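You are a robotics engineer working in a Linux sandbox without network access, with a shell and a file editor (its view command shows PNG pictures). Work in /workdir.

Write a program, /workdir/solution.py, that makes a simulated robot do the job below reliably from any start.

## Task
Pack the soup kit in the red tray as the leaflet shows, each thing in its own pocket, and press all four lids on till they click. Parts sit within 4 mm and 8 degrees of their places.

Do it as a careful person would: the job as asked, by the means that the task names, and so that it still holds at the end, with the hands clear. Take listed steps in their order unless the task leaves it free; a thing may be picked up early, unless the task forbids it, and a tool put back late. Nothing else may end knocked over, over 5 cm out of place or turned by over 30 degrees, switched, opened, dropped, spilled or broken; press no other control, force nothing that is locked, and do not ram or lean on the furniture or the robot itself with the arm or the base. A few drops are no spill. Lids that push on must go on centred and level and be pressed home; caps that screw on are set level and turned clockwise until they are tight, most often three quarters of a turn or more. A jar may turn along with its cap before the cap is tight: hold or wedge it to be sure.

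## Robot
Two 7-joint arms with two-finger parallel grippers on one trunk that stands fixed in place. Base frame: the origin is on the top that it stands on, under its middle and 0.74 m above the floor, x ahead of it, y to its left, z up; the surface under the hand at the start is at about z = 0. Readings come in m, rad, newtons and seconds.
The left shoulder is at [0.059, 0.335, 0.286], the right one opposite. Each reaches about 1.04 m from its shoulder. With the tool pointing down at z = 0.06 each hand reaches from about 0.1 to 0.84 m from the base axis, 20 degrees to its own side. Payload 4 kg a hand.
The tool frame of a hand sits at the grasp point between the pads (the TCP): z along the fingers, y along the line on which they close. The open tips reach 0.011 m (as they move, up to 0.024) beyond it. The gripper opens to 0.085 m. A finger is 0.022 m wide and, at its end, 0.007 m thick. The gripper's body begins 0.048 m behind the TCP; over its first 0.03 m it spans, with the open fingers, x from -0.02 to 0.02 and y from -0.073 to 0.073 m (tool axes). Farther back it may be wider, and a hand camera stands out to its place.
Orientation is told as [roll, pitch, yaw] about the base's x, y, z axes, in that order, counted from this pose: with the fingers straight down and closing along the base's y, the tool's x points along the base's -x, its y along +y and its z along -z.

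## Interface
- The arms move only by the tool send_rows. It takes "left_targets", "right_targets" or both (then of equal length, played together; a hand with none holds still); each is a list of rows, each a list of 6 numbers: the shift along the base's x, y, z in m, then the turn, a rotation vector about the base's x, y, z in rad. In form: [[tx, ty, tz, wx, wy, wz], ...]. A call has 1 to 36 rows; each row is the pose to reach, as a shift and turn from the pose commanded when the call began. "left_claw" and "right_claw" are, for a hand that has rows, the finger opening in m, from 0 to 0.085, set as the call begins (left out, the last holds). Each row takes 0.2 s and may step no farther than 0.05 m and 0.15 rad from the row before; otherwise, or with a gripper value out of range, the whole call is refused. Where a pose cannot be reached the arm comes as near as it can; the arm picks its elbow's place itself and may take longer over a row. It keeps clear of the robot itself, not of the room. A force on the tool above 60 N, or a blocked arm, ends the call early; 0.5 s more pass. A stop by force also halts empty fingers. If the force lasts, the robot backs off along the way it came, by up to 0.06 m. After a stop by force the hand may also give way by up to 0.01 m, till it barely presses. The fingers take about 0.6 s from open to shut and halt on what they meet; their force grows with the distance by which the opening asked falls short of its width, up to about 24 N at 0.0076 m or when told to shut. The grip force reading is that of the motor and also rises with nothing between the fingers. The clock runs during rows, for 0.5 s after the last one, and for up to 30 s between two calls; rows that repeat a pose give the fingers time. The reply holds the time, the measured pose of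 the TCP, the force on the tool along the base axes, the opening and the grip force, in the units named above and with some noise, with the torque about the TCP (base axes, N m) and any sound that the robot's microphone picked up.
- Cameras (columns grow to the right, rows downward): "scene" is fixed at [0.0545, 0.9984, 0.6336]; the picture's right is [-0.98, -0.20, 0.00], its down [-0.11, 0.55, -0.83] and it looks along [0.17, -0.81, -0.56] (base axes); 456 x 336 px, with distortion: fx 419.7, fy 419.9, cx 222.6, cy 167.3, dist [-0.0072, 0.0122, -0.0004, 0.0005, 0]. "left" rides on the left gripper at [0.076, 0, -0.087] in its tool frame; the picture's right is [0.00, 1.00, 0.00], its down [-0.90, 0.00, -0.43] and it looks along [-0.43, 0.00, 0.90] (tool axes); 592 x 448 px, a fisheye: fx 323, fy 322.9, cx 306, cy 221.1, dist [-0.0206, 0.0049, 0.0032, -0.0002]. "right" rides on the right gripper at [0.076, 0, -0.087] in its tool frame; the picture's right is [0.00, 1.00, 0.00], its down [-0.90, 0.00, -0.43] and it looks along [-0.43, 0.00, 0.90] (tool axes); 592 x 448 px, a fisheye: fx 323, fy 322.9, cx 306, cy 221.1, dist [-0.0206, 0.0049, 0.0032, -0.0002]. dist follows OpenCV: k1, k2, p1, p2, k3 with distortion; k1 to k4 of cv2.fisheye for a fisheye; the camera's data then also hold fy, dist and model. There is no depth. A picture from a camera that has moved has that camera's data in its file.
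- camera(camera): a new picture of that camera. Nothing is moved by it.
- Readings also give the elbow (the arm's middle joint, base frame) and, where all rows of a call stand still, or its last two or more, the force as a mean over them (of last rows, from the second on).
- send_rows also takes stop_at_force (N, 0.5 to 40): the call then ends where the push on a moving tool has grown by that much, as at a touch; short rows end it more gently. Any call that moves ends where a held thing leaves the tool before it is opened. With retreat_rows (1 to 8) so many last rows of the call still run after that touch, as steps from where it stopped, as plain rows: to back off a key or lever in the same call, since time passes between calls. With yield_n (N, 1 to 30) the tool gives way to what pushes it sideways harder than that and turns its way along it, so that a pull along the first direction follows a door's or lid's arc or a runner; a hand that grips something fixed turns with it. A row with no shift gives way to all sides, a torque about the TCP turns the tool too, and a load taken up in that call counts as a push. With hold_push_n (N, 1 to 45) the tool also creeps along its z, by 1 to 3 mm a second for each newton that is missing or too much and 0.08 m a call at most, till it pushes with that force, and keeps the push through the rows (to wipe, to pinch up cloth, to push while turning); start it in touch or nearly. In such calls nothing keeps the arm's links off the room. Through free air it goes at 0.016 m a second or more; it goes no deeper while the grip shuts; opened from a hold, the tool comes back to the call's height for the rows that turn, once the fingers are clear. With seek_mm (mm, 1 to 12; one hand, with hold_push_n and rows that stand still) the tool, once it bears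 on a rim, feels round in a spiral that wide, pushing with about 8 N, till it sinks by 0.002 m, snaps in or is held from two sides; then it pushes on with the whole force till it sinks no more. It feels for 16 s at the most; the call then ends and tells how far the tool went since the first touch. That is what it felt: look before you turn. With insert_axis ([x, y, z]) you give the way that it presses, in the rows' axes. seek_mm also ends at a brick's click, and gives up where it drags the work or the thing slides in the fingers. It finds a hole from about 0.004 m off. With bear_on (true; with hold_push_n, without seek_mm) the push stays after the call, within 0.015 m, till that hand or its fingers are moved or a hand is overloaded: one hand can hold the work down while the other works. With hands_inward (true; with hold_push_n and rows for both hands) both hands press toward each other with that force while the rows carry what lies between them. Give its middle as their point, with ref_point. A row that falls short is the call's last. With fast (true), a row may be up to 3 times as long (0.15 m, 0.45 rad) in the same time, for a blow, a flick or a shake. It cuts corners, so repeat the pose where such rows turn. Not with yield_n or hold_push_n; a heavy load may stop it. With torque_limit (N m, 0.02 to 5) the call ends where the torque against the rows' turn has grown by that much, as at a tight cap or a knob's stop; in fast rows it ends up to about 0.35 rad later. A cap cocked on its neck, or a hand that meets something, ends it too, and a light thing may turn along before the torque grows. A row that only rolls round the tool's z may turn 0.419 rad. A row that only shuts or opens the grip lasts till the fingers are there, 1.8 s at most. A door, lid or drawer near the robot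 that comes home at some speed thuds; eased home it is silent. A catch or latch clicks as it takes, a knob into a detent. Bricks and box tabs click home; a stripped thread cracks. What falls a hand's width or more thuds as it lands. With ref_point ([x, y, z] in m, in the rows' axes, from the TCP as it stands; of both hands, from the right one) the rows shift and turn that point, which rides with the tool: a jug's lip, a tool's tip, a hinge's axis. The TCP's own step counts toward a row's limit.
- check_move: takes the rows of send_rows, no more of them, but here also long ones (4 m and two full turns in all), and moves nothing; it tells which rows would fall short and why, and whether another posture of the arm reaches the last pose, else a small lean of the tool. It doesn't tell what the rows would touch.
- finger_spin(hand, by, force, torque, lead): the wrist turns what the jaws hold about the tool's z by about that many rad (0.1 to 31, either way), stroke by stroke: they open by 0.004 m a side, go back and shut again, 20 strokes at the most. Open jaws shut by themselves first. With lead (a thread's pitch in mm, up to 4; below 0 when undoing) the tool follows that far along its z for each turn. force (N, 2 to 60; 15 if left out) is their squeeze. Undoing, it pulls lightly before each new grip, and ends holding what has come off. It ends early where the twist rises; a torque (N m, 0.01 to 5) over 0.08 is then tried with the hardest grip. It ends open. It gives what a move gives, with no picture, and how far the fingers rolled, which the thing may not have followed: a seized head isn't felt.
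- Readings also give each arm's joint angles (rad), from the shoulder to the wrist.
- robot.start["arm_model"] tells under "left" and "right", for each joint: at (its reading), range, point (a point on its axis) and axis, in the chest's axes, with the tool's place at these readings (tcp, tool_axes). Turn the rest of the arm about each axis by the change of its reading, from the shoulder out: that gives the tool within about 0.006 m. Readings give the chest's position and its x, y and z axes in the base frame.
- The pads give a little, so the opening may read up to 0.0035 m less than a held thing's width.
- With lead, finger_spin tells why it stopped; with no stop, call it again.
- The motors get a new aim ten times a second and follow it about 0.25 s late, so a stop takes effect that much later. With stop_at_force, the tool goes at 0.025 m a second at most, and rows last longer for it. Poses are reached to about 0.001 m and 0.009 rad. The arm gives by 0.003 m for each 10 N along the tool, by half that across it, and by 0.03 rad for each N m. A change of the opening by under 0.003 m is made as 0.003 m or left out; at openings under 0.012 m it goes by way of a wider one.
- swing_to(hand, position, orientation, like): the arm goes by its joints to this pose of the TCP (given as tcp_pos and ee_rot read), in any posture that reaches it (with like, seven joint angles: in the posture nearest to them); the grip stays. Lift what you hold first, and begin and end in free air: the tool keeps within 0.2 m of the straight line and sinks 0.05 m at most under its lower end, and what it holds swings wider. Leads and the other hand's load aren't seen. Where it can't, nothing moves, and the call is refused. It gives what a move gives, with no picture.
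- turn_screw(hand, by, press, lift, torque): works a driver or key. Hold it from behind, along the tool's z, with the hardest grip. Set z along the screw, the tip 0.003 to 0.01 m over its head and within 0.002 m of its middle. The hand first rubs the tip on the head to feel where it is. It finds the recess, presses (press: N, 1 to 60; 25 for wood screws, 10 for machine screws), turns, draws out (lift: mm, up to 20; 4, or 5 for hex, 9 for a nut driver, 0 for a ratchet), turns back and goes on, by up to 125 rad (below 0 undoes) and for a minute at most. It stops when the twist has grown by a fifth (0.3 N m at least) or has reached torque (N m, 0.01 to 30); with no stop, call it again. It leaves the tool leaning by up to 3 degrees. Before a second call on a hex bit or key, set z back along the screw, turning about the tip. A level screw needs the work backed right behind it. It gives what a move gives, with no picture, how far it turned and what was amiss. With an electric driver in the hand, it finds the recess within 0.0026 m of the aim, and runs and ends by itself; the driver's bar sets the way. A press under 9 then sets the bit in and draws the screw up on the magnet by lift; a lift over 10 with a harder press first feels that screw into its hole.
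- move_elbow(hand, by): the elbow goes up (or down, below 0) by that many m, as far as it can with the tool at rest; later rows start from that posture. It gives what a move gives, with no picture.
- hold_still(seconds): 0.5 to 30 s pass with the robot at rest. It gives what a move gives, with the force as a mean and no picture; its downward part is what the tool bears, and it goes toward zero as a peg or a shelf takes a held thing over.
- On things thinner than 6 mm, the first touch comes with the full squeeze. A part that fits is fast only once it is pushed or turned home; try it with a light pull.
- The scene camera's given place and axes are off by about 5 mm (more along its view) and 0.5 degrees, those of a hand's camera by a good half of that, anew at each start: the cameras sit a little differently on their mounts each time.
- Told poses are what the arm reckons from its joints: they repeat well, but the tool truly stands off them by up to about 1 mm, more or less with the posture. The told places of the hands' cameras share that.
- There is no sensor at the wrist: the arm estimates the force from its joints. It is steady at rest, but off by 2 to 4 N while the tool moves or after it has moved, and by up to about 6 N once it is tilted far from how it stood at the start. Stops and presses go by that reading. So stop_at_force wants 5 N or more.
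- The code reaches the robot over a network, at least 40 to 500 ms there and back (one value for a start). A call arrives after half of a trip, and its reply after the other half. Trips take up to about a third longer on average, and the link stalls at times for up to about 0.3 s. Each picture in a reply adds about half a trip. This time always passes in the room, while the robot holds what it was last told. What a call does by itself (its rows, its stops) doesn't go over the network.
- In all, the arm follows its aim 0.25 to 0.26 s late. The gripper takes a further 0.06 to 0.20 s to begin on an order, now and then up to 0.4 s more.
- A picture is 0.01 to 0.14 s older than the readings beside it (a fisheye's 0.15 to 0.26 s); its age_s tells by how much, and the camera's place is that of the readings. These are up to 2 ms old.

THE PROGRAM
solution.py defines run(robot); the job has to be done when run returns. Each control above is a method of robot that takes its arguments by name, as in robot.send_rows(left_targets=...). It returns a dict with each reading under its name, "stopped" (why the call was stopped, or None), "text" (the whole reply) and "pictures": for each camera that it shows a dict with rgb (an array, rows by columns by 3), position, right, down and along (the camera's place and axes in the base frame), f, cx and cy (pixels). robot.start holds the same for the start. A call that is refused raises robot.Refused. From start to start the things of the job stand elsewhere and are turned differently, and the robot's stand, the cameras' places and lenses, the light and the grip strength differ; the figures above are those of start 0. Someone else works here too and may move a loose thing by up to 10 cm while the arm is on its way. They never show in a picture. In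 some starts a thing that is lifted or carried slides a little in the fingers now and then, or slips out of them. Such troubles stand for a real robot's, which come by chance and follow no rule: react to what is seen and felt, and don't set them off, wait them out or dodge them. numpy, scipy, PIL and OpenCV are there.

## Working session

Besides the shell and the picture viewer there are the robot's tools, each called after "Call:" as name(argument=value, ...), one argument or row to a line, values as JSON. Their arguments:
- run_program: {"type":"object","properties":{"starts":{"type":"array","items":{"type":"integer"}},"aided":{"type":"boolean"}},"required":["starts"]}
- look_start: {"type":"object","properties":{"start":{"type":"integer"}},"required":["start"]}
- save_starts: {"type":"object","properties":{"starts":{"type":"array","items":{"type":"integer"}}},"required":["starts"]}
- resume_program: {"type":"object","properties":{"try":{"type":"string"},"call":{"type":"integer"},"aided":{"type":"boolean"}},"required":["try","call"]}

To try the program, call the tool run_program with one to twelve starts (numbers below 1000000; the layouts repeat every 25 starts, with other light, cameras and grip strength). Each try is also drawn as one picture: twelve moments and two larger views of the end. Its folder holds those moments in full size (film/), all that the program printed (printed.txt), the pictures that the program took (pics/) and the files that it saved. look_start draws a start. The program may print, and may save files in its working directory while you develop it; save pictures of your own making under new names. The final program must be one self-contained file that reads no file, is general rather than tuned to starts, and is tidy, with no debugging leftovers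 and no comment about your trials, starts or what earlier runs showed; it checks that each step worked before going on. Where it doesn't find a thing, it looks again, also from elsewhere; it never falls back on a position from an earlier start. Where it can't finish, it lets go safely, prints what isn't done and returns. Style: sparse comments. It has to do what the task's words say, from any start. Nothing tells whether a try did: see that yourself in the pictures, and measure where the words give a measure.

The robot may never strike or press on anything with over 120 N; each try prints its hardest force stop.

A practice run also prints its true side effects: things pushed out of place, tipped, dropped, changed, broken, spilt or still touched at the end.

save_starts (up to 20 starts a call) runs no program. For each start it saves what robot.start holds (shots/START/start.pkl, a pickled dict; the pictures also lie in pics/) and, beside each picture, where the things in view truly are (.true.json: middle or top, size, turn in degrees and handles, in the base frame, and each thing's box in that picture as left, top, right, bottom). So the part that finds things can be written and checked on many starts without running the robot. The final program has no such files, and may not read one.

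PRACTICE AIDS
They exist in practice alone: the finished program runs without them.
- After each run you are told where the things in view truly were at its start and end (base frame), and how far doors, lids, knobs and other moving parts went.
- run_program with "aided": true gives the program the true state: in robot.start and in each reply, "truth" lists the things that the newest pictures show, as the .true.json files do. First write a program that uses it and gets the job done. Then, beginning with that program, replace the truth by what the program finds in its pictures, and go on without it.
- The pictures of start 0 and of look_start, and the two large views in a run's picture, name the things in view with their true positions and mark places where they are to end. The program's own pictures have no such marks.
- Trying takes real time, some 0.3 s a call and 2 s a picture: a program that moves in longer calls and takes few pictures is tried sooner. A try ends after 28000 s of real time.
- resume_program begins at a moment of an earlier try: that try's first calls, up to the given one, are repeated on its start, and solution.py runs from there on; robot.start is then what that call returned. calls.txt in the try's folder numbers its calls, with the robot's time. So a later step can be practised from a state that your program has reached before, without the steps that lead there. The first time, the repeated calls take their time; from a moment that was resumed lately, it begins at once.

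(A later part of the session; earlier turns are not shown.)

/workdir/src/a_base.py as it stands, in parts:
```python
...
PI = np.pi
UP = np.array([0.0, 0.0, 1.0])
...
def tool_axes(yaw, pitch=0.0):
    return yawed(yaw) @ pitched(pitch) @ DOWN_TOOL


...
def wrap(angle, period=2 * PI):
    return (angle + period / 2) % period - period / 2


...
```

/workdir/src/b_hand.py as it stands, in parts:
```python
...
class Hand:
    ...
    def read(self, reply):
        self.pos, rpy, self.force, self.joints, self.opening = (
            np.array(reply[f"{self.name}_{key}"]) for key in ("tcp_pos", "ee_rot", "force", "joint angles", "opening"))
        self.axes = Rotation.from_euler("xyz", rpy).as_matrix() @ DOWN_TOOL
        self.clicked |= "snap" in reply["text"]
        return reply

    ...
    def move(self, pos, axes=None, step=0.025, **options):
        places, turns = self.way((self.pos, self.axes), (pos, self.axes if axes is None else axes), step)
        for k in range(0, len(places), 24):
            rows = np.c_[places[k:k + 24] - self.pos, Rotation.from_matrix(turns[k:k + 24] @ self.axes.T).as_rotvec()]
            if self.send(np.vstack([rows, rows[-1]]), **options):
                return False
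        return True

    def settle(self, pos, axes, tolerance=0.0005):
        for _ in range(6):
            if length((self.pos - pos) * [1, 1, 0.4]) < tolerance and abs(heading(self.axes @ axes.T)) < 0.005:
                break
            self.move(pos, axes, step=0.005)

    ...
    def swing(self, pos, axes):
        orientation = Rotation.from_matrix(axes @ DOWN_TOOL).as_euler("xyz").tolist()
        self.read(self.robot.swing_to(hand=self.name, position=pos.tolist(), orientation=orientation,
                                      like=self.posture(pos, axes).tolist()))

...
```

Call:
run_program(
  starts=[9,6],
  aided=true,
)

```text
start 9: the program ran to its end; ended at 865 s after 526 calls; force stops 0; side effects: none; picture: runs/034_start9/film.png
truly, at the start (base frame, m): black soup ball middle [0.262, 0.171, 0.023], turned 116.0 degrees; black soup ball middle [0.162, 0.33, 0.013], turned -155.0 degrees; black soup ball middle [0.23, 0.482, 0.023], turned -78.0 degrees; white fish ball middle [0.311, 0.334, 0.023], turned -89.0 degrees; white fish ball middle [0.312, 0.407, 0.023], turned -78.0 degrees; white fish ball middle [0.134, 0.493, 0.013], turned 24.0 degrees; fried tofu piece middle [0.391, 0.331, 0.022], turned -115.0 degrees; fried tofu piece middle [0.484, 0.516, 0.022], turned 97.0 degrees; dumpling middle [0.49, 0.323, 0.024], turned -74.0 degrees; dumpling middle [0.403, 0.41, 0.024], turned 77.0 degrees; small lime middle [0.348, 0.592, 0.013], turned -175.0 degrees; braised quail egg middle [0.574, 0.419, 0.012], turned -97.0 degrees; white seasoning pot middle [0.171, 0.419, 0.013], turned 71.0 degrees; yellow seasoning pot middle [0.213, 0.064, 0.023], turned 125.0 degrees; blue seasoning pot middle [0.183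, 0.264, 0.02], turned -49.0 degrees; pot lid middle [0.216, -0.019, 0.015], turned 178.0 degrees
truly, at the end (base frame, m): black soup ball middle [0.262, 0.171, 0.023], turned 116.0 degrees; black soup ball middle [0.162, 0.33, 0.013], turned -155.0 degrees; black soup ball middle [0.23, 0.482, 0.023], turned -78.0 degrees; white fish ball middle [0.312, 0.335, 0.023], turned -82.0 degrees; white fish ball middle [0.312, 0.407, 0.023], turned -78.0 degrees; white fish ball middle [0.134, 0.493, 0.013], turned 24.0 degrees; fried tofu piece middle [0.391, 0.331, 0.022], turned -115.0 degrees; fried tofu piece middle [0.484, 0.516, 0.022], turned 97.0 degrees; dumpling middle [0.49, 0.323, 0.024], turned -74.0 degrees; dumpling middle [0.403, 0.41, 0.024], turned 77.0 degrees; small lime middle [0.348, 0.592, 0.013], turned -175.0 degrees; braised quail egg middle [0.574, 0.419, 0.012], turned -97.0 degrees; white seasoning pot middle [0.171, 0.419, 0.013], turned 71.0 degrees; yellow seasoning pot middle [0.213, 0.064, 0.023], turned 125.0 degrees; blue seasoning pot middle [0.182, 0.264, 0.019], turned -48.0 degrees; pot lid middle [0.216, -0.019, 0.015], turned 178.0 degrees

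start 6: the program ran to its end; ended at 1028 s after 516 calls; force stops 0; side effects: none; picture: runs/034_start6/film.png
truly, at the start (base frame, m): black soup ball middle [0.252, 0.386, 0.023], turned 146.0 degrees; black soup ball middle [0.152, 0.345, 0.013], turned 57.0 degrees; black soup ball middle [0.23, 0.482, 0.023], turned -78.0 degrees; white fish ball middle [0.311, 0.334, 0.023], turned -89.0 degrees; white fish ball middle [0.312, 0.407, 0.023], turned -78.0 degrees; white fish ball middle [0.31, 0.479, 0.023], turned -83.0 degrees; fried tofu piece middle [0.391, 0.331, 0.022], turned -115.0 degrees; fried tofu piece middle [0.418, 0.486, 0.022], turned -111.0 degrees; dumpling middle [0.473, 0.33, 0.024], turned -91.0 degrees; dumpling middle [0.419, 0.396, 0.024], turned 16.0 degrees; small lime middle [0.375, 0.54, 0.013], turned 75.0 degrees; braised quail egg middle [0.561, 0.527, 0.012], turned -168.0 degrees; white seasoning pot middle [0.167, 0.421, 0.013], turned -54.0 degrees; yellow seasoning pot middle [0.172, 0.165, 0.013], turned 88.0 degrees; blue seasoning pot middle [0.232, 0.322, 0.023], turned -106.0 degrees; pot lid middle [0.178, -0.025, 0.011], turned 116.0 degrees
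truly, at the end (base frame, m): black soup ball middle [0.252, 0.386, 0.023], turned 146.0 degrees; black soup ball middle [0.152, 0.345, 0.013], turned 57.0 degrees; black soup ball middle [0.23, 0.482, 0.023], turned -78.0 degrees; white fish ball middle [0.311, 0.333, 0.023], turned -84.0 degrees; white fish ball middle [0.312, 0.407, 0.023], turned -78.0 degrees; white fish ball middle [0.31, 0.479, 0.023], turned -83.0 degrees; fried tofu piece middle [0.391, 0.331, 0.022], turned -115.0 degrees; fried tofu piece middle [0.418, 0.486, 0.022], turned -111.0 degrees; dumpling middle [0.473, 0.33, 0.024], turned -91.0 degrees; dumpling middle [0.419, 0.396, 0.024], turned 15.0 degrees; small lime middle [0.375, 0.54, 0.013], turned 75.0 degrees; braised quail egg middle [0.561, 0.527, 0.012], turned -168.0 degrees; white seasoning pot middle [0.167, 0.421, 0.013], turned -54.0 degrees; yellow seasoning pot middle [0.172, 0.165, 0.013], turned 88.0 degrees; blue seasoning pot middle [0.232, 0.322, 0.023], turned -106.0 degrees; pot lid middle [0.178, -0.025, 0.011], turned 116.0 degrees
```

```bash
cd /workdir; sed 's#/0##g' runs/034_start9/log.txt; sed 's#/0##g' runs/034_start6/log.txt
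```

```text
26.4/44
== A 0.0335 0.03 7 0 flags 0
34.0>30.0(21) 33.3>30.0(20) 33.3>30.0(20) 33.3>30.0(20) 33.3>30.0(20) 33.3>30.0(19) 33.3>30.0(19) 33.3>30.0(19) 33.3>30.0(20) 33.3>30.0(20) 33.3>30.0(20) 33.3>30.0(20) 33.3>30.0(20) 33.3>30.0(19) 33.3>30.0(19) 33.3>30.0(19) 33.3>30.0(20) 33.3>30.0(20) 33.3>30.0(20) 33.3>30.0(19) 33.3>30.0(19) 33.3>30.0(19) 33.3>30.0(19) 33.3>30.0(20) 33.3>30.0(20) 33.3>30.0(20) 33.3>30.0(20) 33.3>30.0(20) 33.3>30.0(19) 33.3>30.0(19) 33.3>30.0(20) 33.3>30.0(20) 33.3>30.0(20) 33.3>30.0(20) 33.3>30.0(20) 34.0>30.0(21) 34.0>30.0(21) 34.0>30.0(25) 34.0>30.0(21) 34.0>30.0(22) 34.0>30.0(20) 33.3>30.0(20) 34.0>30.0(21) 34.0>30.0(21) 34.0>30.0(21) 33.3>30.0(20) 34.0>30.0(22) 34.0>30.0(24) 34.0>30.0(22) 34.0>30.0(21)
== B 0.039 0.03 7 0 flags 0
39.3>30.0(21) 39.3>30.0(23) 39.3>30.0(21) 39.3>30.0(21) 39.3>30.0(22) 39.3>30.0(22) 39.3>30.0(22) 39.3>30.0(22) 39.3>30.0(23) 39.3>30.0(21) 39.3>30.0(23) 39.3>30.0(22) 39.3>30.0(22) 39.3>30.0(22) 39.3>30.0(22) 39.3>30.0(21) 39.3>30.0(21) 39.3>30.0(21) 39.3>30.0(21) 39.3>30.0(22) 39.3>30.0(22) 39.3>30.0(22) 39.3>30.0(24) 39.3>30.0(23) 39.3>30.0(21) 39.3>30.0(21) 39.3>30.0(26) 39.3>30.0(22) 39.3>30.0(22) 39.3>30.0(22) 39.3>30.0(23) 39.3>30.0(23) 39.3>30.0(23) 39.3>30.0(21) 39.3>30.0(21) 39.3>30.0(22) 39.3>30.0(22) 39.3>30.0(22) 39.3>30.0(22) 39.3>30.0(23) 39.3>30.0(23) 39.3>30.0(21) 39.3>30.0(21) 39.3>30.0(22) 39.3>30.0(22) 39.3>30.0(22) 39.3>30.0(21) 39.3>30.0(21) 39.3>30.0(21) 39.3>30.0(23)
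== C 0.0305 0.027 7 0 flags 0
30.0>27.7(19) 30.4>27.7(19) 30.4>27.7(20) 30.4>27.7(20) 30.4>27.7(20) 30.4>27.7(20) 30.4>27.7(20) 30.4>27.7(19) 30.4>27.1/2(19) 30.7>27.7(19) 30.0>27.1/1(20) 30.4>27.7(20) 30.4>27.7(20) 30.4>27.7(20) 30.4>27.7(19) 30.4>27.7(19) 30.4>27.7(19) 30.4>27.7(20) 30.4>27.7(20) 30.4>27.7(20) 30.4>27.7(20) 30.4>27.7(20) 30.4>27.7(19) 30.4>27.7(19) 30.4>27.7(19) 30.4>27.7(20) 30.4>27.7(20) 30.4>27.7(20) 30.4>27.7(19) 30.4>27.1(19) 30.4>27.1(19) 30.4>27.1(19) 30.4>27.1(20) 30.4>27.1(20) 30.4>27.7(20) 30.4>27.7(20) 30.4>27.1(19) 30.4>27.1(19) 30.4>27.1(19) 30.4>27.1(20) 30.4>27.1(20) 30.4>27.1(20) 30.4>27.1(20) 30.4>27.1(19) 30.4>27.1(19) 30.4>27.1(19) 30.4>27.1(20) 30.4>27.1(20) 30.4>27.1(20) 30.4>27.1(20)
== D 0.0305 0.027 1 0 flags 0
30.4>27.1(8) 30.4>27.1(12) 30.4>27.1(12) 30.4>27.1(12) 30.4>27.1(12) 30.4>27.1(13) 30.4>27.1(13) 30.4>27.1(13) 30.4>27.1(13) 30.4>27.1(12) 30.4>27.1(12) 30.4>27.1(13) 30.4>27.1(13) 30.4>27.1(13) 30.4>27.1(8) 30.4>27.1(13) 30.4>27.1(13) 30.4>27.1(12) 30.4>27.1(12) 30.4>27.1(13) 30.4>27.1(13) 30.4>27.1(13) 30.4>27.1(8) 30.4>27.1(13) 30.4>27.1(12) 30.4>27.1(12) 30.4>27.1(13) 30.4>27.1(13) 30.4>27.1(13) 30.4>27.1(13) 30.4>27.1(12) 30.4>27.1(12) 30.4>27.1(12) 30.4>27.1(12) 30.4>27.1(13) 30.4>27.1(13) 30.4>27.1(13) 30.4>27.1(13) 30.4>27.1(12) 30.4>27.1(12) 30.4>27.1(12) 30.4>27.1(12) 30.4>27.1(8) 30.4>27.1(13) 30.4>27.1(13) 30.4>27.1(13) 30.4>27.1(12) 30.4>27.1(12) 30.4>27.1(13) 30.4>27.1(13)
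== E 0.0335 0.03 1 0 flags 0
33.3>30.4(12) 33.3>30.4(13) 33.3>30.4(13) 33.3>30.4(13) 33.3>30.4(13) 33.3>30.4(13) 33.3>30.4(12) 33.3>30.4(12) 33.3>30.4(12) 33.3>30.4(13) 33.3>30.4(13) 33.3>30.4(13) 33.3>30.4(13) 33.3>30.4(7) 33.3>30.4(12) 33.3>30.4(12) 33.3>30.4(12) 33.3>30.4(13) 33.3>30.4(13) 33.3>30.4(13) 33.3>30.4(13) 33.3>30.4(12) 33.3>30.4(12) 33.3>30.4(12) 33.3>30.4(12) 33.3>30.4(13) 33.3>30.4(13) 33.3>30.4(13) 33.3>30.4(13) 33.3>30.4(12) 33.3>30.4(12) 33.3>30.4(13) 33.3>30.0(13) 33.3>30.0(13) 33.3>30.0(13) 33.3>30.0(8) 33.3>30.0(12) 33.3>30.0(12) 33.3>30.0(12) 33.3>30.0(13) 33.3>30.0(13) 33.3>30.0(13) 33.3>30.0(13) 33.3>30.0(12) 33.3>30.0(12) 33.3>30.0(12) 33.3>30.0(12) 33.3>30.0(13) 33.3>30.0(13) 33.3>30.0(8)
26.2/27
== A 0.0335 0.03 7 0 flags 0
33.9>30.1(23) 33.9>30.1(23) 33.9>30.1(23) 33.9>30.1(23) 33.9>30.1(22) 33.9>30.1(24) 33.9>30.1(23) 33.9>30.1(23) 33.9>30.1(23) 33.9>30.1(23) 33.9>30.1(23) 33.9>30.1(23) 33.9>30.1(23) 33.9>30.1(23) 33.9>30.1(23) 33.9>30.1(24) 33.9>30.1(23) 33.9>30.1(23) 33.9>30.1(23) 33.9>30.1(23) 33.9>30.1(24) 33.9>30.1(23) 33.9>30.1(23) 33.9>30.1(23) 33.9>30.1(23) 33.9>30.1(23) 33.9>30.1(23) 33.9>30.1(23) 33.9>30.1(23) 33.9>30.1(22) 33.9>30.1(25) 33.9>30.1(23) 33.9>30.1(23) 33.9>30.1(23) 33.9>30.1(24) 33.9>30.1(23) 33.9>30.1(23) 33.9>30.1(23) 33.9>30.1(23) 33.9>30.1(23) 33.9>30.1(23) 33.9>30.1(23) 33.9>30.1(23) 33.9>30.1(23) 33.9>30.1(23) 33.9>30.1(23) 33.9>30.1(23) 33.9>30.1(23) 33.9>30.1(23) 33.9>30.1(23)
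== B 0.039 0.03 7 0 flags 0
38.7>30.1(24) 38.7>30.1(25) 38.7>30.1(25) 38.7>30.1(25) 38.7>30.1(25) 38.7>30.1(24) 38.7>30.1(25) 38.7>30.1(27) 38.7>30.1(25) 38.7>30.1(25) 38.7>30.1(25) 38.7>30.1(25) 38.7>30.1(25) 38.7>30.1(25) 38.7>30.1(25) 38.7>30.1(25) 38.7>30.1(25) 38.7>30.1(25) 38.7>30.1(25) 38.7>30.1(25) 38.7>30.1(26) 38.7>30.1(25) 38.7>30.1(25) 38.7>30.1(25) 38.7>30.1(24) 38.7>30.1(25) 38.7>30.1(26) 38.7>30.1(25) 38.7>30.1(26) 38.7>30.1(25) 38.7>30.1(25) 38.7>30.1(25) 38.7>30.1(25) 38.7>30.1(25) 38.7>30.1(25) 38.7>30.1(25) 38.7>30.1(25) 38.7>30.1(25) 38.7>30.1(24) 38.7>30.1(27) 38.7>30.1(27) 38.7>30.1(29) 38.7>30.1(25) 38.7>30.1(25) 38.7>30.1(24) 38.7>29.4(25) 38.7>29.4(25) 38.7>29.4(25) 38.7>29.4(25) 38.7>29.4(25)
== C 0.0305 0.027 7 0 flags 0
29.4>27.5/1(23) 30.4>27.5(23) 30.4>27.5(22) 30.7>27.5/1(23) 30.1>27.5/1(23) 30.4>27.5(23) 30.4>27.5(22) 30.7>27.5/2(22) 30.1>27.5/1(23) 30.4>27.5(23) 30.4>27.5(23) 30.4>27.5/1(23) 30.1>27.5(23) 30.4>27.2(23) 30.4>27.2(23) 30.4>27.2(23) 30.4>27.5(23) 30.4>27.5(23) 30.4>27.5(23) 30.4>27.5(23) 30.4>27.5(23) 30.4>27.5(23) 30.4>27.5(23) 30.4>27.5(22) 30.4>27.5(23) 30.4>27.5(23) 30.4>27.5(23) 30.4>27.5(23) 30.4>27.5(23) 30.4>27.5(23) 30.4>27.5(24) 30.4>27.5(22) 30.4>27.5(23) 30.4>27.5(23) 30.4>27.5(23) 30.4>27.5(23) 30.4>27.5(24) 30.4>27.5(23) 30.4>27.5(23) 30.4>27.5(22) 30.4>27.5(24) 30.4>27.5(22) 30.4>27.5(24) 30.4>27.5(23) 30.4>27.5(23) 30.4>27.5(23) 30.4>27.5(23) 30.4>27.5(23) 30.4>27.5(23) 30.4>27.5(24)
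== D 0.0305 0.027 1 0 flags 0
30.4>27.5(16) 30.4>27.5(16) 30.4>27.5(15) 30.4>27.5(15) 30.4>27.5(16) 30.4>27.5(16) 30.4>27.5(16) 30.4>27.5(16) 30.4>27.5(16) 30.4>27.5(15) 30.4>27.5(16) 30.4>27.5(16) 30.4>27.5(16) 30.4>27.5(16) 30.4>27.5(16) 30.4>27.5(16) 30.4>27.5(16) 30.4>27.5(16) 30.4>27.5(16) 30.4>27.5(16) 30.4>27.5(15) 30.4>27.5(16) 30.4>27.5(16) 30.4>27.5(16) 30.4>27.5(16) 30.4>27.5(16) 30.4>27.5(16) 30.4>27.5(17) 30.4>27.5(17) 30.4>27.5(17) 30.4>27.5(16) 30.4>27.5(16) 30.4>27.5(16) 30.4>27.5(16) 30.4>27.5(16) 30.4>27.5(11) 30.4>27.5(16) 30.4>27.5(16) 30.4>27.5(16) 30.4>27.5(16) 30.4>27.5(16) 30.4>27.5(16) 30.4>27.5(16) 30.4>27.5(16) 30.4>27.5(16) 30.4>27.5(16) 30.4>27.5(16) 30.4>27.5(16) 30.4>27.5(16) 30.4>27.5(16)
== E 0.0335 0.03 1 0 flags 0
33.6>30.4(16) 33.6>30.4(16) 33.6>30.4(16) 33.6>30.4(15) 33.6>30.4(17) 33.6>30.4(11) 33.6>30.4(16) 33.6>30.4(16) 33.6>30.4(16) 33.6>30.4(16) 33.6>30.4(16) 33.6>30.4(16) 33.6>30.4(16) 33.6>30.4(16) 33.6>30.4(16) 33.6>30.4(16) 33.6>30.4(16) 33.6>30.4(16) 33.6>30.4(16) 33.6>30.4(16) 33.6>30.4(11) 33.6>30.4(16) 33.6>30.4(16) 33.6>30.4(15) 33.6>30.4(16) 33.6>30.4(16) 33.6>30.4(16) 33.6>30.4(17) 33.3>30.4(15) 33.3>30.4(16) 33.3>30.4(16) 33.3>30.4(16) 33.3>30.4(16) 33.3>30.4(15) 33.3>30.4(15) 33.3>30.4(15) 33.3>30.4(16) 33.3>30.4(16) 33.3>30.4(16) 33.3>30.4(16) 33.3>30.4(16) 33.3>30.4(16) 33.3>30.4(16) 33.3>30.4(16) 33.3>30.4(16) 33.3>30.4(16) 33.3>30.4(16) 33.3>30.4(16) 33.3>30.4(16) 33.3>30.4(16)
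```

```bash
cd /workdir; cat > tmp/g6.py <<'E'
def run(robot):
    hand = Hand(robot, "left")
    L = open("log.txt", "w")
    hand.swing(np.array([0.33, 0.40, 0.30]), tool_axes(-PI / 2))
    def still(n, claw=None, dz=0, **k):
        if claw is not None: k["left_claw"] = float(claw)
        rows = np.zeros((n, 6)); rows[:, 2] = dz * np.arange(1, n + 1) / n
        return hand.read(robot.send_rows(left_targets=rows.tolist(), **k))
    f = lambda q: "%.1f/%.1f%s" % (q["left_opening"] * 1000, q["left_finger_force"], "!" + q["stopped"][15] if q["stopped"] else "")
    for d in (0.6, 1.0, 1.3, 1.6, 2.0, 2.4, 2.8):
        out = []
        for rep in range(6):
            still(3, 0.04); r0 = still(4, 0.0305); r = still(7, 0.0305 - d / 1000)
            out.append("%.1f>%.1f" % (r0["left_opening"] * 1000, r["left_opening"] * 1000))
        print("free", d, " ".join(out), file=L, flush=True)
    for n, j, d in (("dumpling", 0, 0.0018), ("fried tofu piece", 0, 0.0018)):
        hand.move(np.r_[hand.pos[:2], 0.10]); still(4, 0.042)
        for _ in range(2):
            o = [t for t in robot.camera(camera="scene")["truth"] if t["name"] == n][j]
            c = np.array(o["centre"])
            ax = tool_axes(wrap(np.radians(o["yaw"]) + PI / 2, PI / 2) - PI / 2)
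            hand.move(np.r_[c[:2], 0.10], ax)
        pos = c + UP * (0.022 if "tofu" in n else 0.019)
        hand.move(pos + UP * 0.01, ax); hand.settle(pos, ax)
        out = []
        for rep in range(40):
            still(3, 0.036); r0 = still(5, 0.0305); r = still(7, 0.0305 - d)
            out.append("%s>%s" % (f(r0), f(r)))
        print("==", n, d, "flags", sum("!" in o for o in out), file=L)
        print(" ".join(out), file=L, flush=True)
        still(5, 0.042)
    hand.move(np.r_[hand.pos[:2], 0.10])
E
cat src/a_base.py src/b_hand.py tmp/g6.py > solution.py; python3 -c "
import solution"
```

```text
(no output)
```

Call:
run_program(
  starts=[9,6],
  aided=true,
)

```text
start 9: the program ran to its end; ended at 648 s after 390 calls; force stops 0; side effects: none; picture: runs/035_start9/film.png
truly, at the start (base frame, m): black soup ball middle [0.262, 0.171, 0.023], turned 116.0 degrees; black soup ball middle [0.162, 0.33, 0.013], turned -155.0 degrees; black soup ball middle [0.23, 0.482, 0.023], turned -78.0 degrees; white fish ball middle [0.311, 0.334, 0.023], turned -89.0 degrees; white fish ball middle [0.312, 0.407, 0.023], turned -78.0 degrees; white fish ball middle [0.134, 0.493, 0.013], turned 24.0 degrees; fried tofu piece middle [0.391, 0.331, 0.022], turned -115.0 degrees; fried tofu piece middle [0.484, 0.516, 0.022], turned 97.0 degrees; dumpling middle [0.49, 0.323, 0.024], turned -74.0 degrees; dumpling middle [0.403, 0.41, 0.024], turned 77.0 degrees; small lime middle [0.348, 0.592, 0.013], turned -175.0 degrees; braised quail egg middle [0.574, 0.419, 0.012], turned -97.0 degrees; white seasoning pot middle [0.171, 0.419, 0.013], turned 71.0 degrees; yellow seasoning pot middle [0.213, 0.064, 0.023], turned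 125.0 degrees; blue seasoning pot middle [0.183, 0.264, 0.02], turned -49.0 degrees; pot lid middle [0.216, -0.019, 0.015], turned 178.0 degrees
truly, at the end (base frame, m): black soup ball middle [0.262, 0.171, 0.023], turned 116.0 degrees; black soup ball middle [0.162, 0.33, 0.013], turned -155.0 degrees; black soup ball middle [0.23, 0.482, 0.023], turned -78.0 degrees; white fish ball middle [0.311, 0.334, 0.023], turned -89.0 degrees; white fish ball middle [0.312, 0.407, 0.023], turned -78.0 degrees; white fish ball middle [0.134, 0.493, 0.013], turned 24.0 degrees; fried tofu piece middle [0.391, 0.331, 0.022], turned -115.0 degrees; fried tofu piece middle [0.484, 0.516, 0.022], turned 97.0 degrees; dumpling middle [0.49, 0.323, 0.024], turned -74.0 degrees; dumpling middle [0.403, 0.41, 0.024], turned 77.0 degrees; small lime middle [0.348, 0.592, 0.013], turned -175.0 degrees; braised quail egg middle [0.574, 0.419, 0.012], turned -97.0 degrees; white seasoning pot middle [0.171, 0.419, 0.013], turned 71.0 degrees; yellow seasoning pot middle [0.213, 0.064, 0.023], turned 125.0 degrees; blue seasoning pot middle [0.183, 0.264, 0.02], turned -49.0 degrees; pot lid middle [0.216, -0.019, 0.015], turned 178.0 degrees

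start 6: the program ran to its end; ended at 773 s after 386 calls; force stops 0; side effects: none; picture: runs/035_start6/film.png
truly, at the start (base frame, m): black soup ball middle [0.252, 0.386, 0.023], turned 146.0 degrees; black soup ball middle [0.152, 0.345, 0.013], turned 57.0 degrees; black soup ball middle [0.23, 0.482, 0.023], turned -78.0 degrees; white fish ball middle [0.311, 0.334, 0.023], turned -89.0 degrees; white fish ball middle [0.312, 0.407, 0.023], turned -78.0 degrees; white fish ball middle [0.31, 0.479, 0.023], turned -83.0 degrees; fried tofu piece middle [0.391, 0.331, 0.022], turned -115.0 degrees; fried tofu piece middle [0.418, 0.486, 0.022], turned -111.0 degrees; dumpling middle [0.473, 0.33, 0.024], turned -91.0 degrees; dumpling middle [0.419, 0.396, 0.024], turned 16.0 degrees; small lime middle [0.375, 0.54, 0.013], turned 75.0 degrees; braised quail egg middle [0.561, 0.527, 0.012], turned -168.0 degrees; white seasoning pot middle [0.167, 0.421, 0.013], turned -54.0 degrees; yellow seasoning pot middle [0.172, 0.165, 0.013], turned 88.0 degrees; blue seasoning pot middle [0.232, 0.322, 0.023], turned -106.0 degrees; pot lid middle [0.178, -0.025, 0.011], turned 116.0 degrees
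truly, at the end (base frame, m): black soup ball middle [0.252, 0.386, 0.023], turned 146.0 degrees; black soup ball middle [0.152, 0.345, 0.013], turned 57.0 degrees; black soup ball middle [0.23, 0.482, 0.023], turned -78.0 degrees; white fish ball middle [0.311, 0.334, 0.023], turned -89.0 degrees; white fish ball middle [0.312, 0.407, 0.023], turned -78.0 degrees; white fish ball middle [0.31, 0.479, 0.023], turned -83.0 degrees; fried tofu piece middle [0.391, 0.331, 0.022], turned -115.0 degrees; fried tofu piece middle [0.418, 0.486, 0.022], turned -111.0 degrees; dumpling middle [0.473, 0.33, 0.024], turned -91.0 degrees; dumpling middle [0.419, 0.396, 0.024], turned 15.0 degrees; small lime middle [0.375, 0.54, 0.013], turned 75.0 degrees; braised quail egg middle [0.561, 0.527, 0.012], turned -168.0 degrees; white seasoning pot middle [0.167, 0.421, 0.013], turned -54.0 degrees; yellow seasoning pot middle [0.172, 0.165, 0.013], turned 88.0 degrees; blue seasoning pot middle [0.232, 0.322, 0.023], turned -106.0 degrees; pot lid middle [0.178, -0.025, 0.011], turned 116.0 degrees
```

```bash
cd /workdir; cat runs/035_start9/log.txt runs/035_start6/log.txt
```

```text
free 0.6 30.7>30.7 30.7>30.7 30.7>30.7 30.7>30.7 30.7>30.7 30.7>30.7
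free 1.0 30.7>30.7 30.7>30.7 30.7>30.7 30.7>30.7 30.7>30.7 30.7>30.7
free 1.3 30.7>30.7 30.7>30.7 30.7>30.7 30.7>30.7 30.7>30.7 30.7>30.7
free 1.6 30.7>30.7 30.7>30.7 30.7>30.7 30.7>30.7 30.7>30.7 30.7>30.7
free 2.0 30.7>27.7 30.7>27.7 30.7>27.7 30.7>27.7 30.7>27.7 30.7>27.7
free 2.4 30.7>27.7 30.7>27.7 30.7>27.7 30.4>27.7 30.4>27.7 30.4>27.7
free 2.8 30.4>27.7 30.4>27.7 30.4>27.7 30.4>27.7 30.4>27.7 30.4>27.7
== dumpling 0.0018 flags 0
30.4/0.1>30.4/0.1 30.4/0.0>30.4/0.2 30.4/0.1>30.4/0.0 30.4/0.1>30.4/0.1 30.4/0.2>30.4/0.0 30.4/0.1>30.4/0.1 30.4/0.0>30.4/0.1 30.4/0.0>30.4/0.2 30.4/0.0>30.4/0.1 30.4/0.1>30.4/0.0 30.4/0.1>30.4/0.0 30.4/0.1>30.4/0.0 30.4/0.1>30.4/0.0 30.4/0.0>30.4/0.1 30.4/0.0>30.4/0.1 30.4/0.1>30.4/0.0 30.4/0.2>30.4/0.1 30.4/0.0>30.4/0.1 30.4/0.1>30.4/0.0 30.4/0.1>30.4/0.0 30.4/0.0>30.4/0.0 30.4/0.1>30.4/0.0 30.4/0.1>30.4/0.0 30.4/0.1>30.4/0.1 30.4/0.1>30.4/0.0 30.4/0.0>30.4/0.1 30.4/0.0>30.4/0.0 30.4/0.0>30.4/0.1 30.4/0.0>30.4/0.0 30.4/0.1>30.4/0.0 30.4/0.2>30.4/0.0 30.4/0.0>30.4/0.0 30.4/0.1>30.4/0.0 30.4/0.1>30.4/0.0 30.4/0.1>30.4/0.2 30.4/0.1>30.4/0.1 30.4/0.0>30.4/0.1 30.4/0.1>30.4/0.0 30.4/0.1>30.4/0.0 30.4/0.0>30.4/0.0
== fried tofu piece 0.0018 flags 0
30.4/0.1>30.4/0.1 30.4/0.1>30.4/0.2 30.4/0.1>30.4/0.0 30.4/0.1>30.4/0.1 30.4/0.1>30.4/0.1 30.4/0.1>30.4/0.1 30.4/0.0>30.4/0.1 30.4/0.0>30.4/0.0 30.4/0.0>30.4/0.0 30.4/0.1>30.4/0.0 30.4/0.1>30.4/0.2 30.4/0.1>30.4/0.0 30.4/0.3>30.4/0.1 30.4/0.0>30.4/0.0 30.4/0.1>30.4/0.0 30.4/0.0>30.4/0.1 30.4/0.0>30.4/0.0 30.4/0.1>30.4/0.1 30.4/0.1>30.4/0.1 30.4/0.1>30.4/0.1 30.4/0.1>30.4/0.0 30.4/0.1>30.4/0.1 30.4/0.0>30.4/0.1 30.4/0.1>30.4/0.0 30.4/0.1>30.4/0.1 30.4/0.0>30.4/0.0 30.4/0.0>30.4/0.0 30.4/0.0>30.4/0.0 30.4/0.0>30.4/0.0 30.4/0.1>30.4/0.0 30.4/0.0>30.4/0.1 30.4/0.1>30.4/0.1 30.4/0.1>30.4/0.1 30.4/0.0>30.4/0.1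 30.4/0.1>30.4/0.1 30.4/0.0>30.4/0.0 30.4/0.1>30.4/0.2 30.4/0.0>30.4/0.0 30.4/0.2>30.4/0.0 30.4/0.0>30.4/0.0
free 0.6 30.4>30.4 30.4>30.4 30.4>30.4 30.4>30.4 30.4>30.4 30.4>30.4
free 1.0 30.4>30.4 30.4>30.4 30.4>30.4 30.4>30.4 30.4>30.4 30.4>30.4
free 1.3 30.4>30.4 30.4>30.4 30.4>30.4 30.4>30.4 30.4>30.4 30.4>30.4
free 1.6 30.4>30.4 30.4>30.4 30.4>30.4 30.4>30.4 30.4>30.4 30.4>30.4
free 2.0 30.4>27.5 30.4>27.5 30.4>27.5 30.4>27.2 30.4>27.2 30.4>27.2
free 2.4 30.4>27.2 30.4>27.2 30.4>27.2 30.4>27.2 30.4>27.2 30.4>27.2
free 2.8 30.4>27.2 30.4>27.2 30.1>27.2 30.1>27.2 30.1>27.2 30.1>27.2
== dumpling 0.0018 flags 0
30.1/0.0>30.1/0.1 30.1/0.1>30.1/0.0 30.1/0.1>30.1/0.2 30.1/0.1>30.1/0.1 30.1/0.2>30.1/0.2 30.1/0.1>30.1/0.1 30.1/0.2>30.1/0.1 30.1/0.1>30.1/0.0 30.1/0.0>30.1/0.0 30.1/0.2>30.1/0.1 30.1/0.1>30.1/0.0 30.1/0.1>30.1/0.2 30.1/0.1>30.1/0.0 30.1/0.1>30.1/0.1 30.1/0.1>30.1/0.0 30.1/0.1>30.1/0.0 30.1/0.1>30.1/0.1 30.1/0.0>30.1/0.0 30.1/0.0>30.1/0.0 30.1/0.1>30.1/0.0 30.1/0.0>30.1/0.3 30.1/0.1>30.1/0.0 30.1/0.1>30.1/0.1 30.1/0.0>30.1/0.2 30.1/0.1>30.1/0.0 30.1/0.2>30.1/0.0 30.1/0.0>30.1/0.2 30.1/0.1>30.1/0.2 30.1/0.0>30.1/0.0 30.1/0.3>30.1/0.0 30.1/0.1>30.1/0.1 30.1/0.2>30.1/0.1 30.1/0.1>30.1/0.1 30.1/0.1>30.1/0.1 30.1/0.0>30.1/0.1 30.1/0.0>30.1/0.1 30.1/0.1>30.1/0.1 30.1/0.1>30.1/0.0 30.1/0.1>30.1/0.0 30.1/0.0>30.1/0.0
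== fried tofu piece 0.0018 flags 0
31.4/0.1>28.5/1.5 30.4/0.0>30.4/0.0 30.4/0.1>30.4/0.1 30.4/0.0>30.4/0.0 30.4/0.0>30.4/0.0 30.4/0.0>30.4/0.0 30.4/0.1>30.4/0.0 30.4/0.1>30.4/0.0 30.4/0.1>30.4/0.0 30.4/0.0>30.4/0.1 30.4/0.0>30.4/0.1 30.4/0.0>30.4/0.0 30.4/0.0>30.4/0.1 30.4/0.0>30.4/0.1 30.4/0.0>30.4/0.1 30.4/0.1>30.4/0.2 30.4/0.0>30.4/0.0 30.4/0.1>30.4/0.0 30.4/0.1>30.4/0.1 30.4/0.0>30.4/0.0 30.4/0.1>30.4/0.1 30.4/0.0>30.4/0.1 30.4/0.0>30.4/0.2 30.4/0.0>30.4/0.1 30.4/0.1>30.4/0.1 30.4/0.0>30.4/0.0 30.4/0.1>30.4/0.0 30.4/0.1>30.4/0.1 30.4/0.0>30.4/0.1 30.4/0.1>30.4/0.1 30.4/0.0>30.4/0.0 30.4/0.1>30.4/0.0 30.4/0.0>30.4/0.0 30.4/0.0>30.4/0.1 30.4/0.0>30.4/0.0 30.4/0.1>30.4/0.1 30.4/0.1>30.4/0.1 30.4/0.0>30.4/0.0 30.4/0.1>30.4/0.1 30.4/0.0>30.4/0.0
```

```bash
cd /workdir; cat > tmp/g6.py <<'E'
def run(robot):
    hand = Hand(robot, "left")
    L = open("log.txt", "w")
    hand.swing(np.array([0.33, 0.40, 0.30]), tool_axes(-PI / 2))
    def still(n, claw=None, dz=0, **k):
        if claw is not None: k["left_claw"] = float(claw)
        rows = np.zeros((n, 6)); rows[:, 2] = dz * np.arange(1, n + 1) / n
        return hand.read(robot.send_rows(left_targets=rows.tolist(), **k))
    f = lambda q: "%.1f/%.0f%s" % (q["left_opening"] * 1000, q["left_finger_force"], "!" + q["stopped"][15] if q["stopped"] else "")
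    for n, j, d in (("dumpling", 0, 0.0022), ("fried tofu piece", 0, 0.0022), ("fried tofu piece", 1, 0.0036)):
        hand.move(np.r_[hand.pos[:2], 0.10]); still(4, 0.042)
        for _ in range(2):
            o = [t for t in robot.camera(camera="scene")["truth"] if t["name"] == n][j]
            c = np.array(o["centre"])
            ax = tool_axes(wrap(np.radians(o["yaw"]) + PI / 2, PI / 2) - PI / 2)
            hand.move(np.r_[c[:2], 0.10], ax)
        pos = c + UP * (0.022 if "tofu" in n else 0.019)
        hand.move(pos + UP * 0.01, ax); hand.settle(pos, ax)
        out = []
        for rep in range(50):
            still(2, 0.036); r0 = still(4, 0.0305); r = still(6, hand.opening - d)
            out.append("%s>%s" % (f(r0), f(r)))
        print("==", n, d, "flags", sum("!" in o for o in out), file=L)
        print(" ".join(out).replace("/0>", ">"), file=L, flush=True)
        still(5, 0.042)
    hand.move(np.r_[hand.pos[:2], 0.10])
E
cat src/a_base.py src/b_hand.py tmp/g6.py > solution.py; python3 -c "
import solution"
```

```text
(no output)
```

Call:
run_program(
  starts=[9,6,1],
  aided=true,
)

```text
start 9: the program ran to its end; ended at 715 s after 481 calls; force stops 0; side effects: none; picture: runs/036_start9/film.png
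truly, at the start (base frame, m): black soup ball middle [0.262, 0.171, 0.023], turned 116.0 degrees; black soup ball middle [0.162, 0.33, 0.013], turned -155.0 degrees; black soup ball middle [0.23, 0.482, 0.023], turned -78.0 degrees; white fish ball middle [0.311, 0.334, 0.023], turned -89.0 degrees; white fish ball middle [0.312, 0.407, 0.023], turned -78.0 degrees; white fish ball middle [0.134, 0.493, 0.013], turned 24.0 degrees; fried tofu piece middle [0.391, 0.331, 0.022], turned -115.0 degrees; fried tofu piece middle [0.484, 0.516, 0.022], turned 97.0 degrees; dumpling middle [0.49, 0.323, 0.024], turned -74.0 degrees; dumpling middle [0.403, 0.41, 0.024], turned 77.0 degrees; small lime middle [0.348, 0.592, 0.013], turned -175.0 degrees; braised quail egg middle [0.574, 0.419, 0.012], turned -97.0 degrees; white seasoning pot middle [0.171, 0.419, 0.013], turned 71.0 degrees; yellow seasoning pot middle [0.213, 0.064, 0.023], turned 125.0 degrees; blue seasoning pot middle [0.183, 0.264, 0.02], turned -49.0 degrees; pot lid middle [0.216, -0.019, 0.015], turned 178.0 degrees
truly, at the end (base frame, m): black soup ball middle [0.262, 0.171, 0.023], turned 116.0 degrees; black soup ball middle [0.162, 0.33, 0.013], turned -155.0 degrees; black soup ball middle [0.23, 0.482, 0.023], turned -78.0 degrees; white fish ball middle [0.311, 0.334, 0.023], turned -89.0 degrees; white fish ball middle [0.312, 0.407, 0.023], turned -78.0 degrees; white fish ball middle [0.134, 0.493, 0.013], turned 24.0 degrees; fried tofu piece middle [0.391, 0.331, 0.022], turned -115.0 degrees; fried tofu piece middle [0.485, 0.516, 0.022], turned 97.0 degrees; dumpling middle [0.491, 0.323, 0.024], turned -74.0 degrees; dumpling middle [0.403, 0.41, 0.024], turned 77.0 degrees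; small lime middle [0.348, 0.592, 0.013], turned -175.0 degrees; braised quail egg middle [0.574, 0.419, 0.012], turned -97.0 degrees; white seasoning pot middle [0.171, 0.419, 0.013], turned 71.0 degrees; yellow seasoning pot middle [0.213, 0.064, 0.023], turned 125.0 degrees; blue seasoning pot middle [0.182, 0.264, 0.019], turned -48.0 degrees; pot lid middle [0.216, -0.019, 0.015], turned 178.0 degrees

start 6: the program ran to its end; ended at 877 s after 481 calls; force stops 0; side effects: none; picture: runs/036_start6/film.png
truly, at the start (base frame, m): black soup ball middle [0.252, 0.386, 0.023], turned 146.0 degrees; black soup ball middle [0.152, 0.345, 0.013], turned 57.0 degrees; black soup ball middle [0.23, 0.482, 0.023], turned -78.0 degrees; white fish ball middle [0.311, 0.334, 0.023], turned -89.0 degrees; white fish ball middle [0.312, 0.407, 0.023], turned -78.0 degrees; white fish ball middle [0.31, 0.479, 0.023], turned -83.0 degrees; fried tofu piece middle [0.391, 0.331, 0.022], turned -115.0 degrees; fried tofu piece middle [0.418, 0.486, 0.022], turned -111.0 degrees; dumpling middle [0.473, 0.33, 0.024], turned -91.0 degrees; dumpling middle [0.419, 0.396, 0.024], turned 16.0 degrees; small lime middle [0.375, 0.54, 0.013], turned 75.0 degrees; braised quail egg middle [0.561, 0.527, 0.012], turned -168.0 degrees; white seasoning pot middle [0.167, 0.421, 0.013], turned -54.0 degrees; yellow seasoning pot middle [0.172, 0.165, 0.013], turned 88.0 degrees; blue seasoning pot middle [0.232, 0.322, 0.023], turned -106.0 degrees; pot lid middle [0.178, -0.025, 0.011], turned 116.0 degrees
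truly, at the end (base frame, m): black soup ball middle [0.252, 0.386, 0.023], turned 146.0 degrees; black soup ball middle [0.152, 0.345, 0.013], turned 57.0 degrees; black soup ball middle [0.23, 0.482, 0.023], turned -78.0 degrees; white fish ball middle [0.311, 0.334, 0.023], turned -89.0 degrees; white fish ball middle [0.312, 0.407, 0.023], turned -78.0 degrees; white fish ball middle [0.31, 0.479, 0.023], turned -83.0 degrees; fried tofu piece middle [0.391, 0.331, 0.022], turned -115.0 degrees; fried tofu piece middle [0.418, 0.486, 0.022], turned -111.0 degrees; dumpling middle [0.473, 0.33, 0.024], turned -92.0 degrees; dumpling middle [0.419, 0.396, 0.024], turned 15.0 degrees; small lime middle [0.375, 0.54, 0.013], turned 75.0 degrees; braised quail egg middle [0.561, 0.527, 0.012], turned -168.0 degrees; white seasoning pot middle [0.167, 0.421, 0.013], turned -54.0 degrees; yellow seasoning pot middle [0.172, 0.165, 0.013], turned 88.0 degrees; blue seasoning pot middle [0.232, 0.322, 0.023], turned -106.0 degrees; pot lid middle [0.177, -0.025, 0.01], turned 115.0 degrees

start 1: the program ran to its end; ended at 739 s after 482 calls; force stops 0; side effects: none; picture: runs/036_start1/film.png
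truly, at the start (base frame, m): black soup ball middle [0.223, 0.283, 0.023], turned -129.0 degrees; black soup ball middle [0.147, 0.288, 0.013], turned -58.0 degrees; black soup ball middle [0.156, 0.461, 0.013], turned 84.0 degrees; white fish ball middle [0.311, 0.334, 0.023], turned -89.0 degrees; white fish ball middle [0.312, 0.407, 0.023], turned -78.0 degrees; white fish ball middle [0.31, 0.479, 0.023], turned -83.0 degrees; fried tofu piece middle [0.391, 0.331, 0.022], turned -115.0 degrees; fried tofu piece middle [0.455, 0.472, 0.022], turned -27.0 degrees; dumpling middle [0.48, 0.366, 0.024], turned -164.0 degrees; dumpling middle [0.458, 0.422, 0.024], turned 5.0 degrees; small lime middle [0.328, 0.566, 0.013], turned 56.0 degrees; braised quail egg middle [0.55, 0.453, 0.011], turned 51.0 degrees; white seasoning pot middle [0.24, 0.209, 0.023], turned -136.0 degrees; yellow seasoning pot middle [0.161, 0.104, 0.013], turned 84.0 degrees; blue seasoning pot middle [0.15, 0.383, 0.013], turned -151.0 degrees; pot lid middle [0.252, -0.064, 0.015], turned 73.0 degrees
truly, at the end (base frame, m): black soup ball middle [0.223, 0.283, 0.023], turned -129.0 degrees; black soup ball middle [0.147, 0.288, 0.013], turned -58.0 degrees; black soup ball middle [0.156, 0.461, 0.013], turned 84.0 degrees; white fish ball middle [0.311, 0.334, 0.023], turned -89.0 degrees; white fish ball middle [0.312, 0.407, 0.023], turned -78.0 degrees; white fish ball middle [0.31, 0.479, 0.023], turned -83.0 degrees; fried tofu piece middle [0.391, 0.33, 0.022], turned -115.0 degrees; fried tofu piece middle [0.455, 0.473, 0.022], turned -27.0 degrees; dumpling middle [0.48, 0.366, 0.024], turned -164.0 degrees; dumpling middle [0.458, 0.422, 0.024], turned 5.0 degrees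; small lime middle [0.328, 0.566, 0.013], turned 56.0 degrees; braised quail egg middle [0.55, 0.453, 0.011], turned 51.0 degrees; white seasoning pot middle [0.24, 0.209, 0.023], turned -136.0 degrees; yellow seasoning pot middle [0.161, 0.104, 0.013], turned 84.0 degrees; blue seasoning pot middle [0.15, 0.383, 0.013], turned -151.0 degrees; pot lid middle [0.252, -0.064, 0.015], turned 73.0 degrees
```

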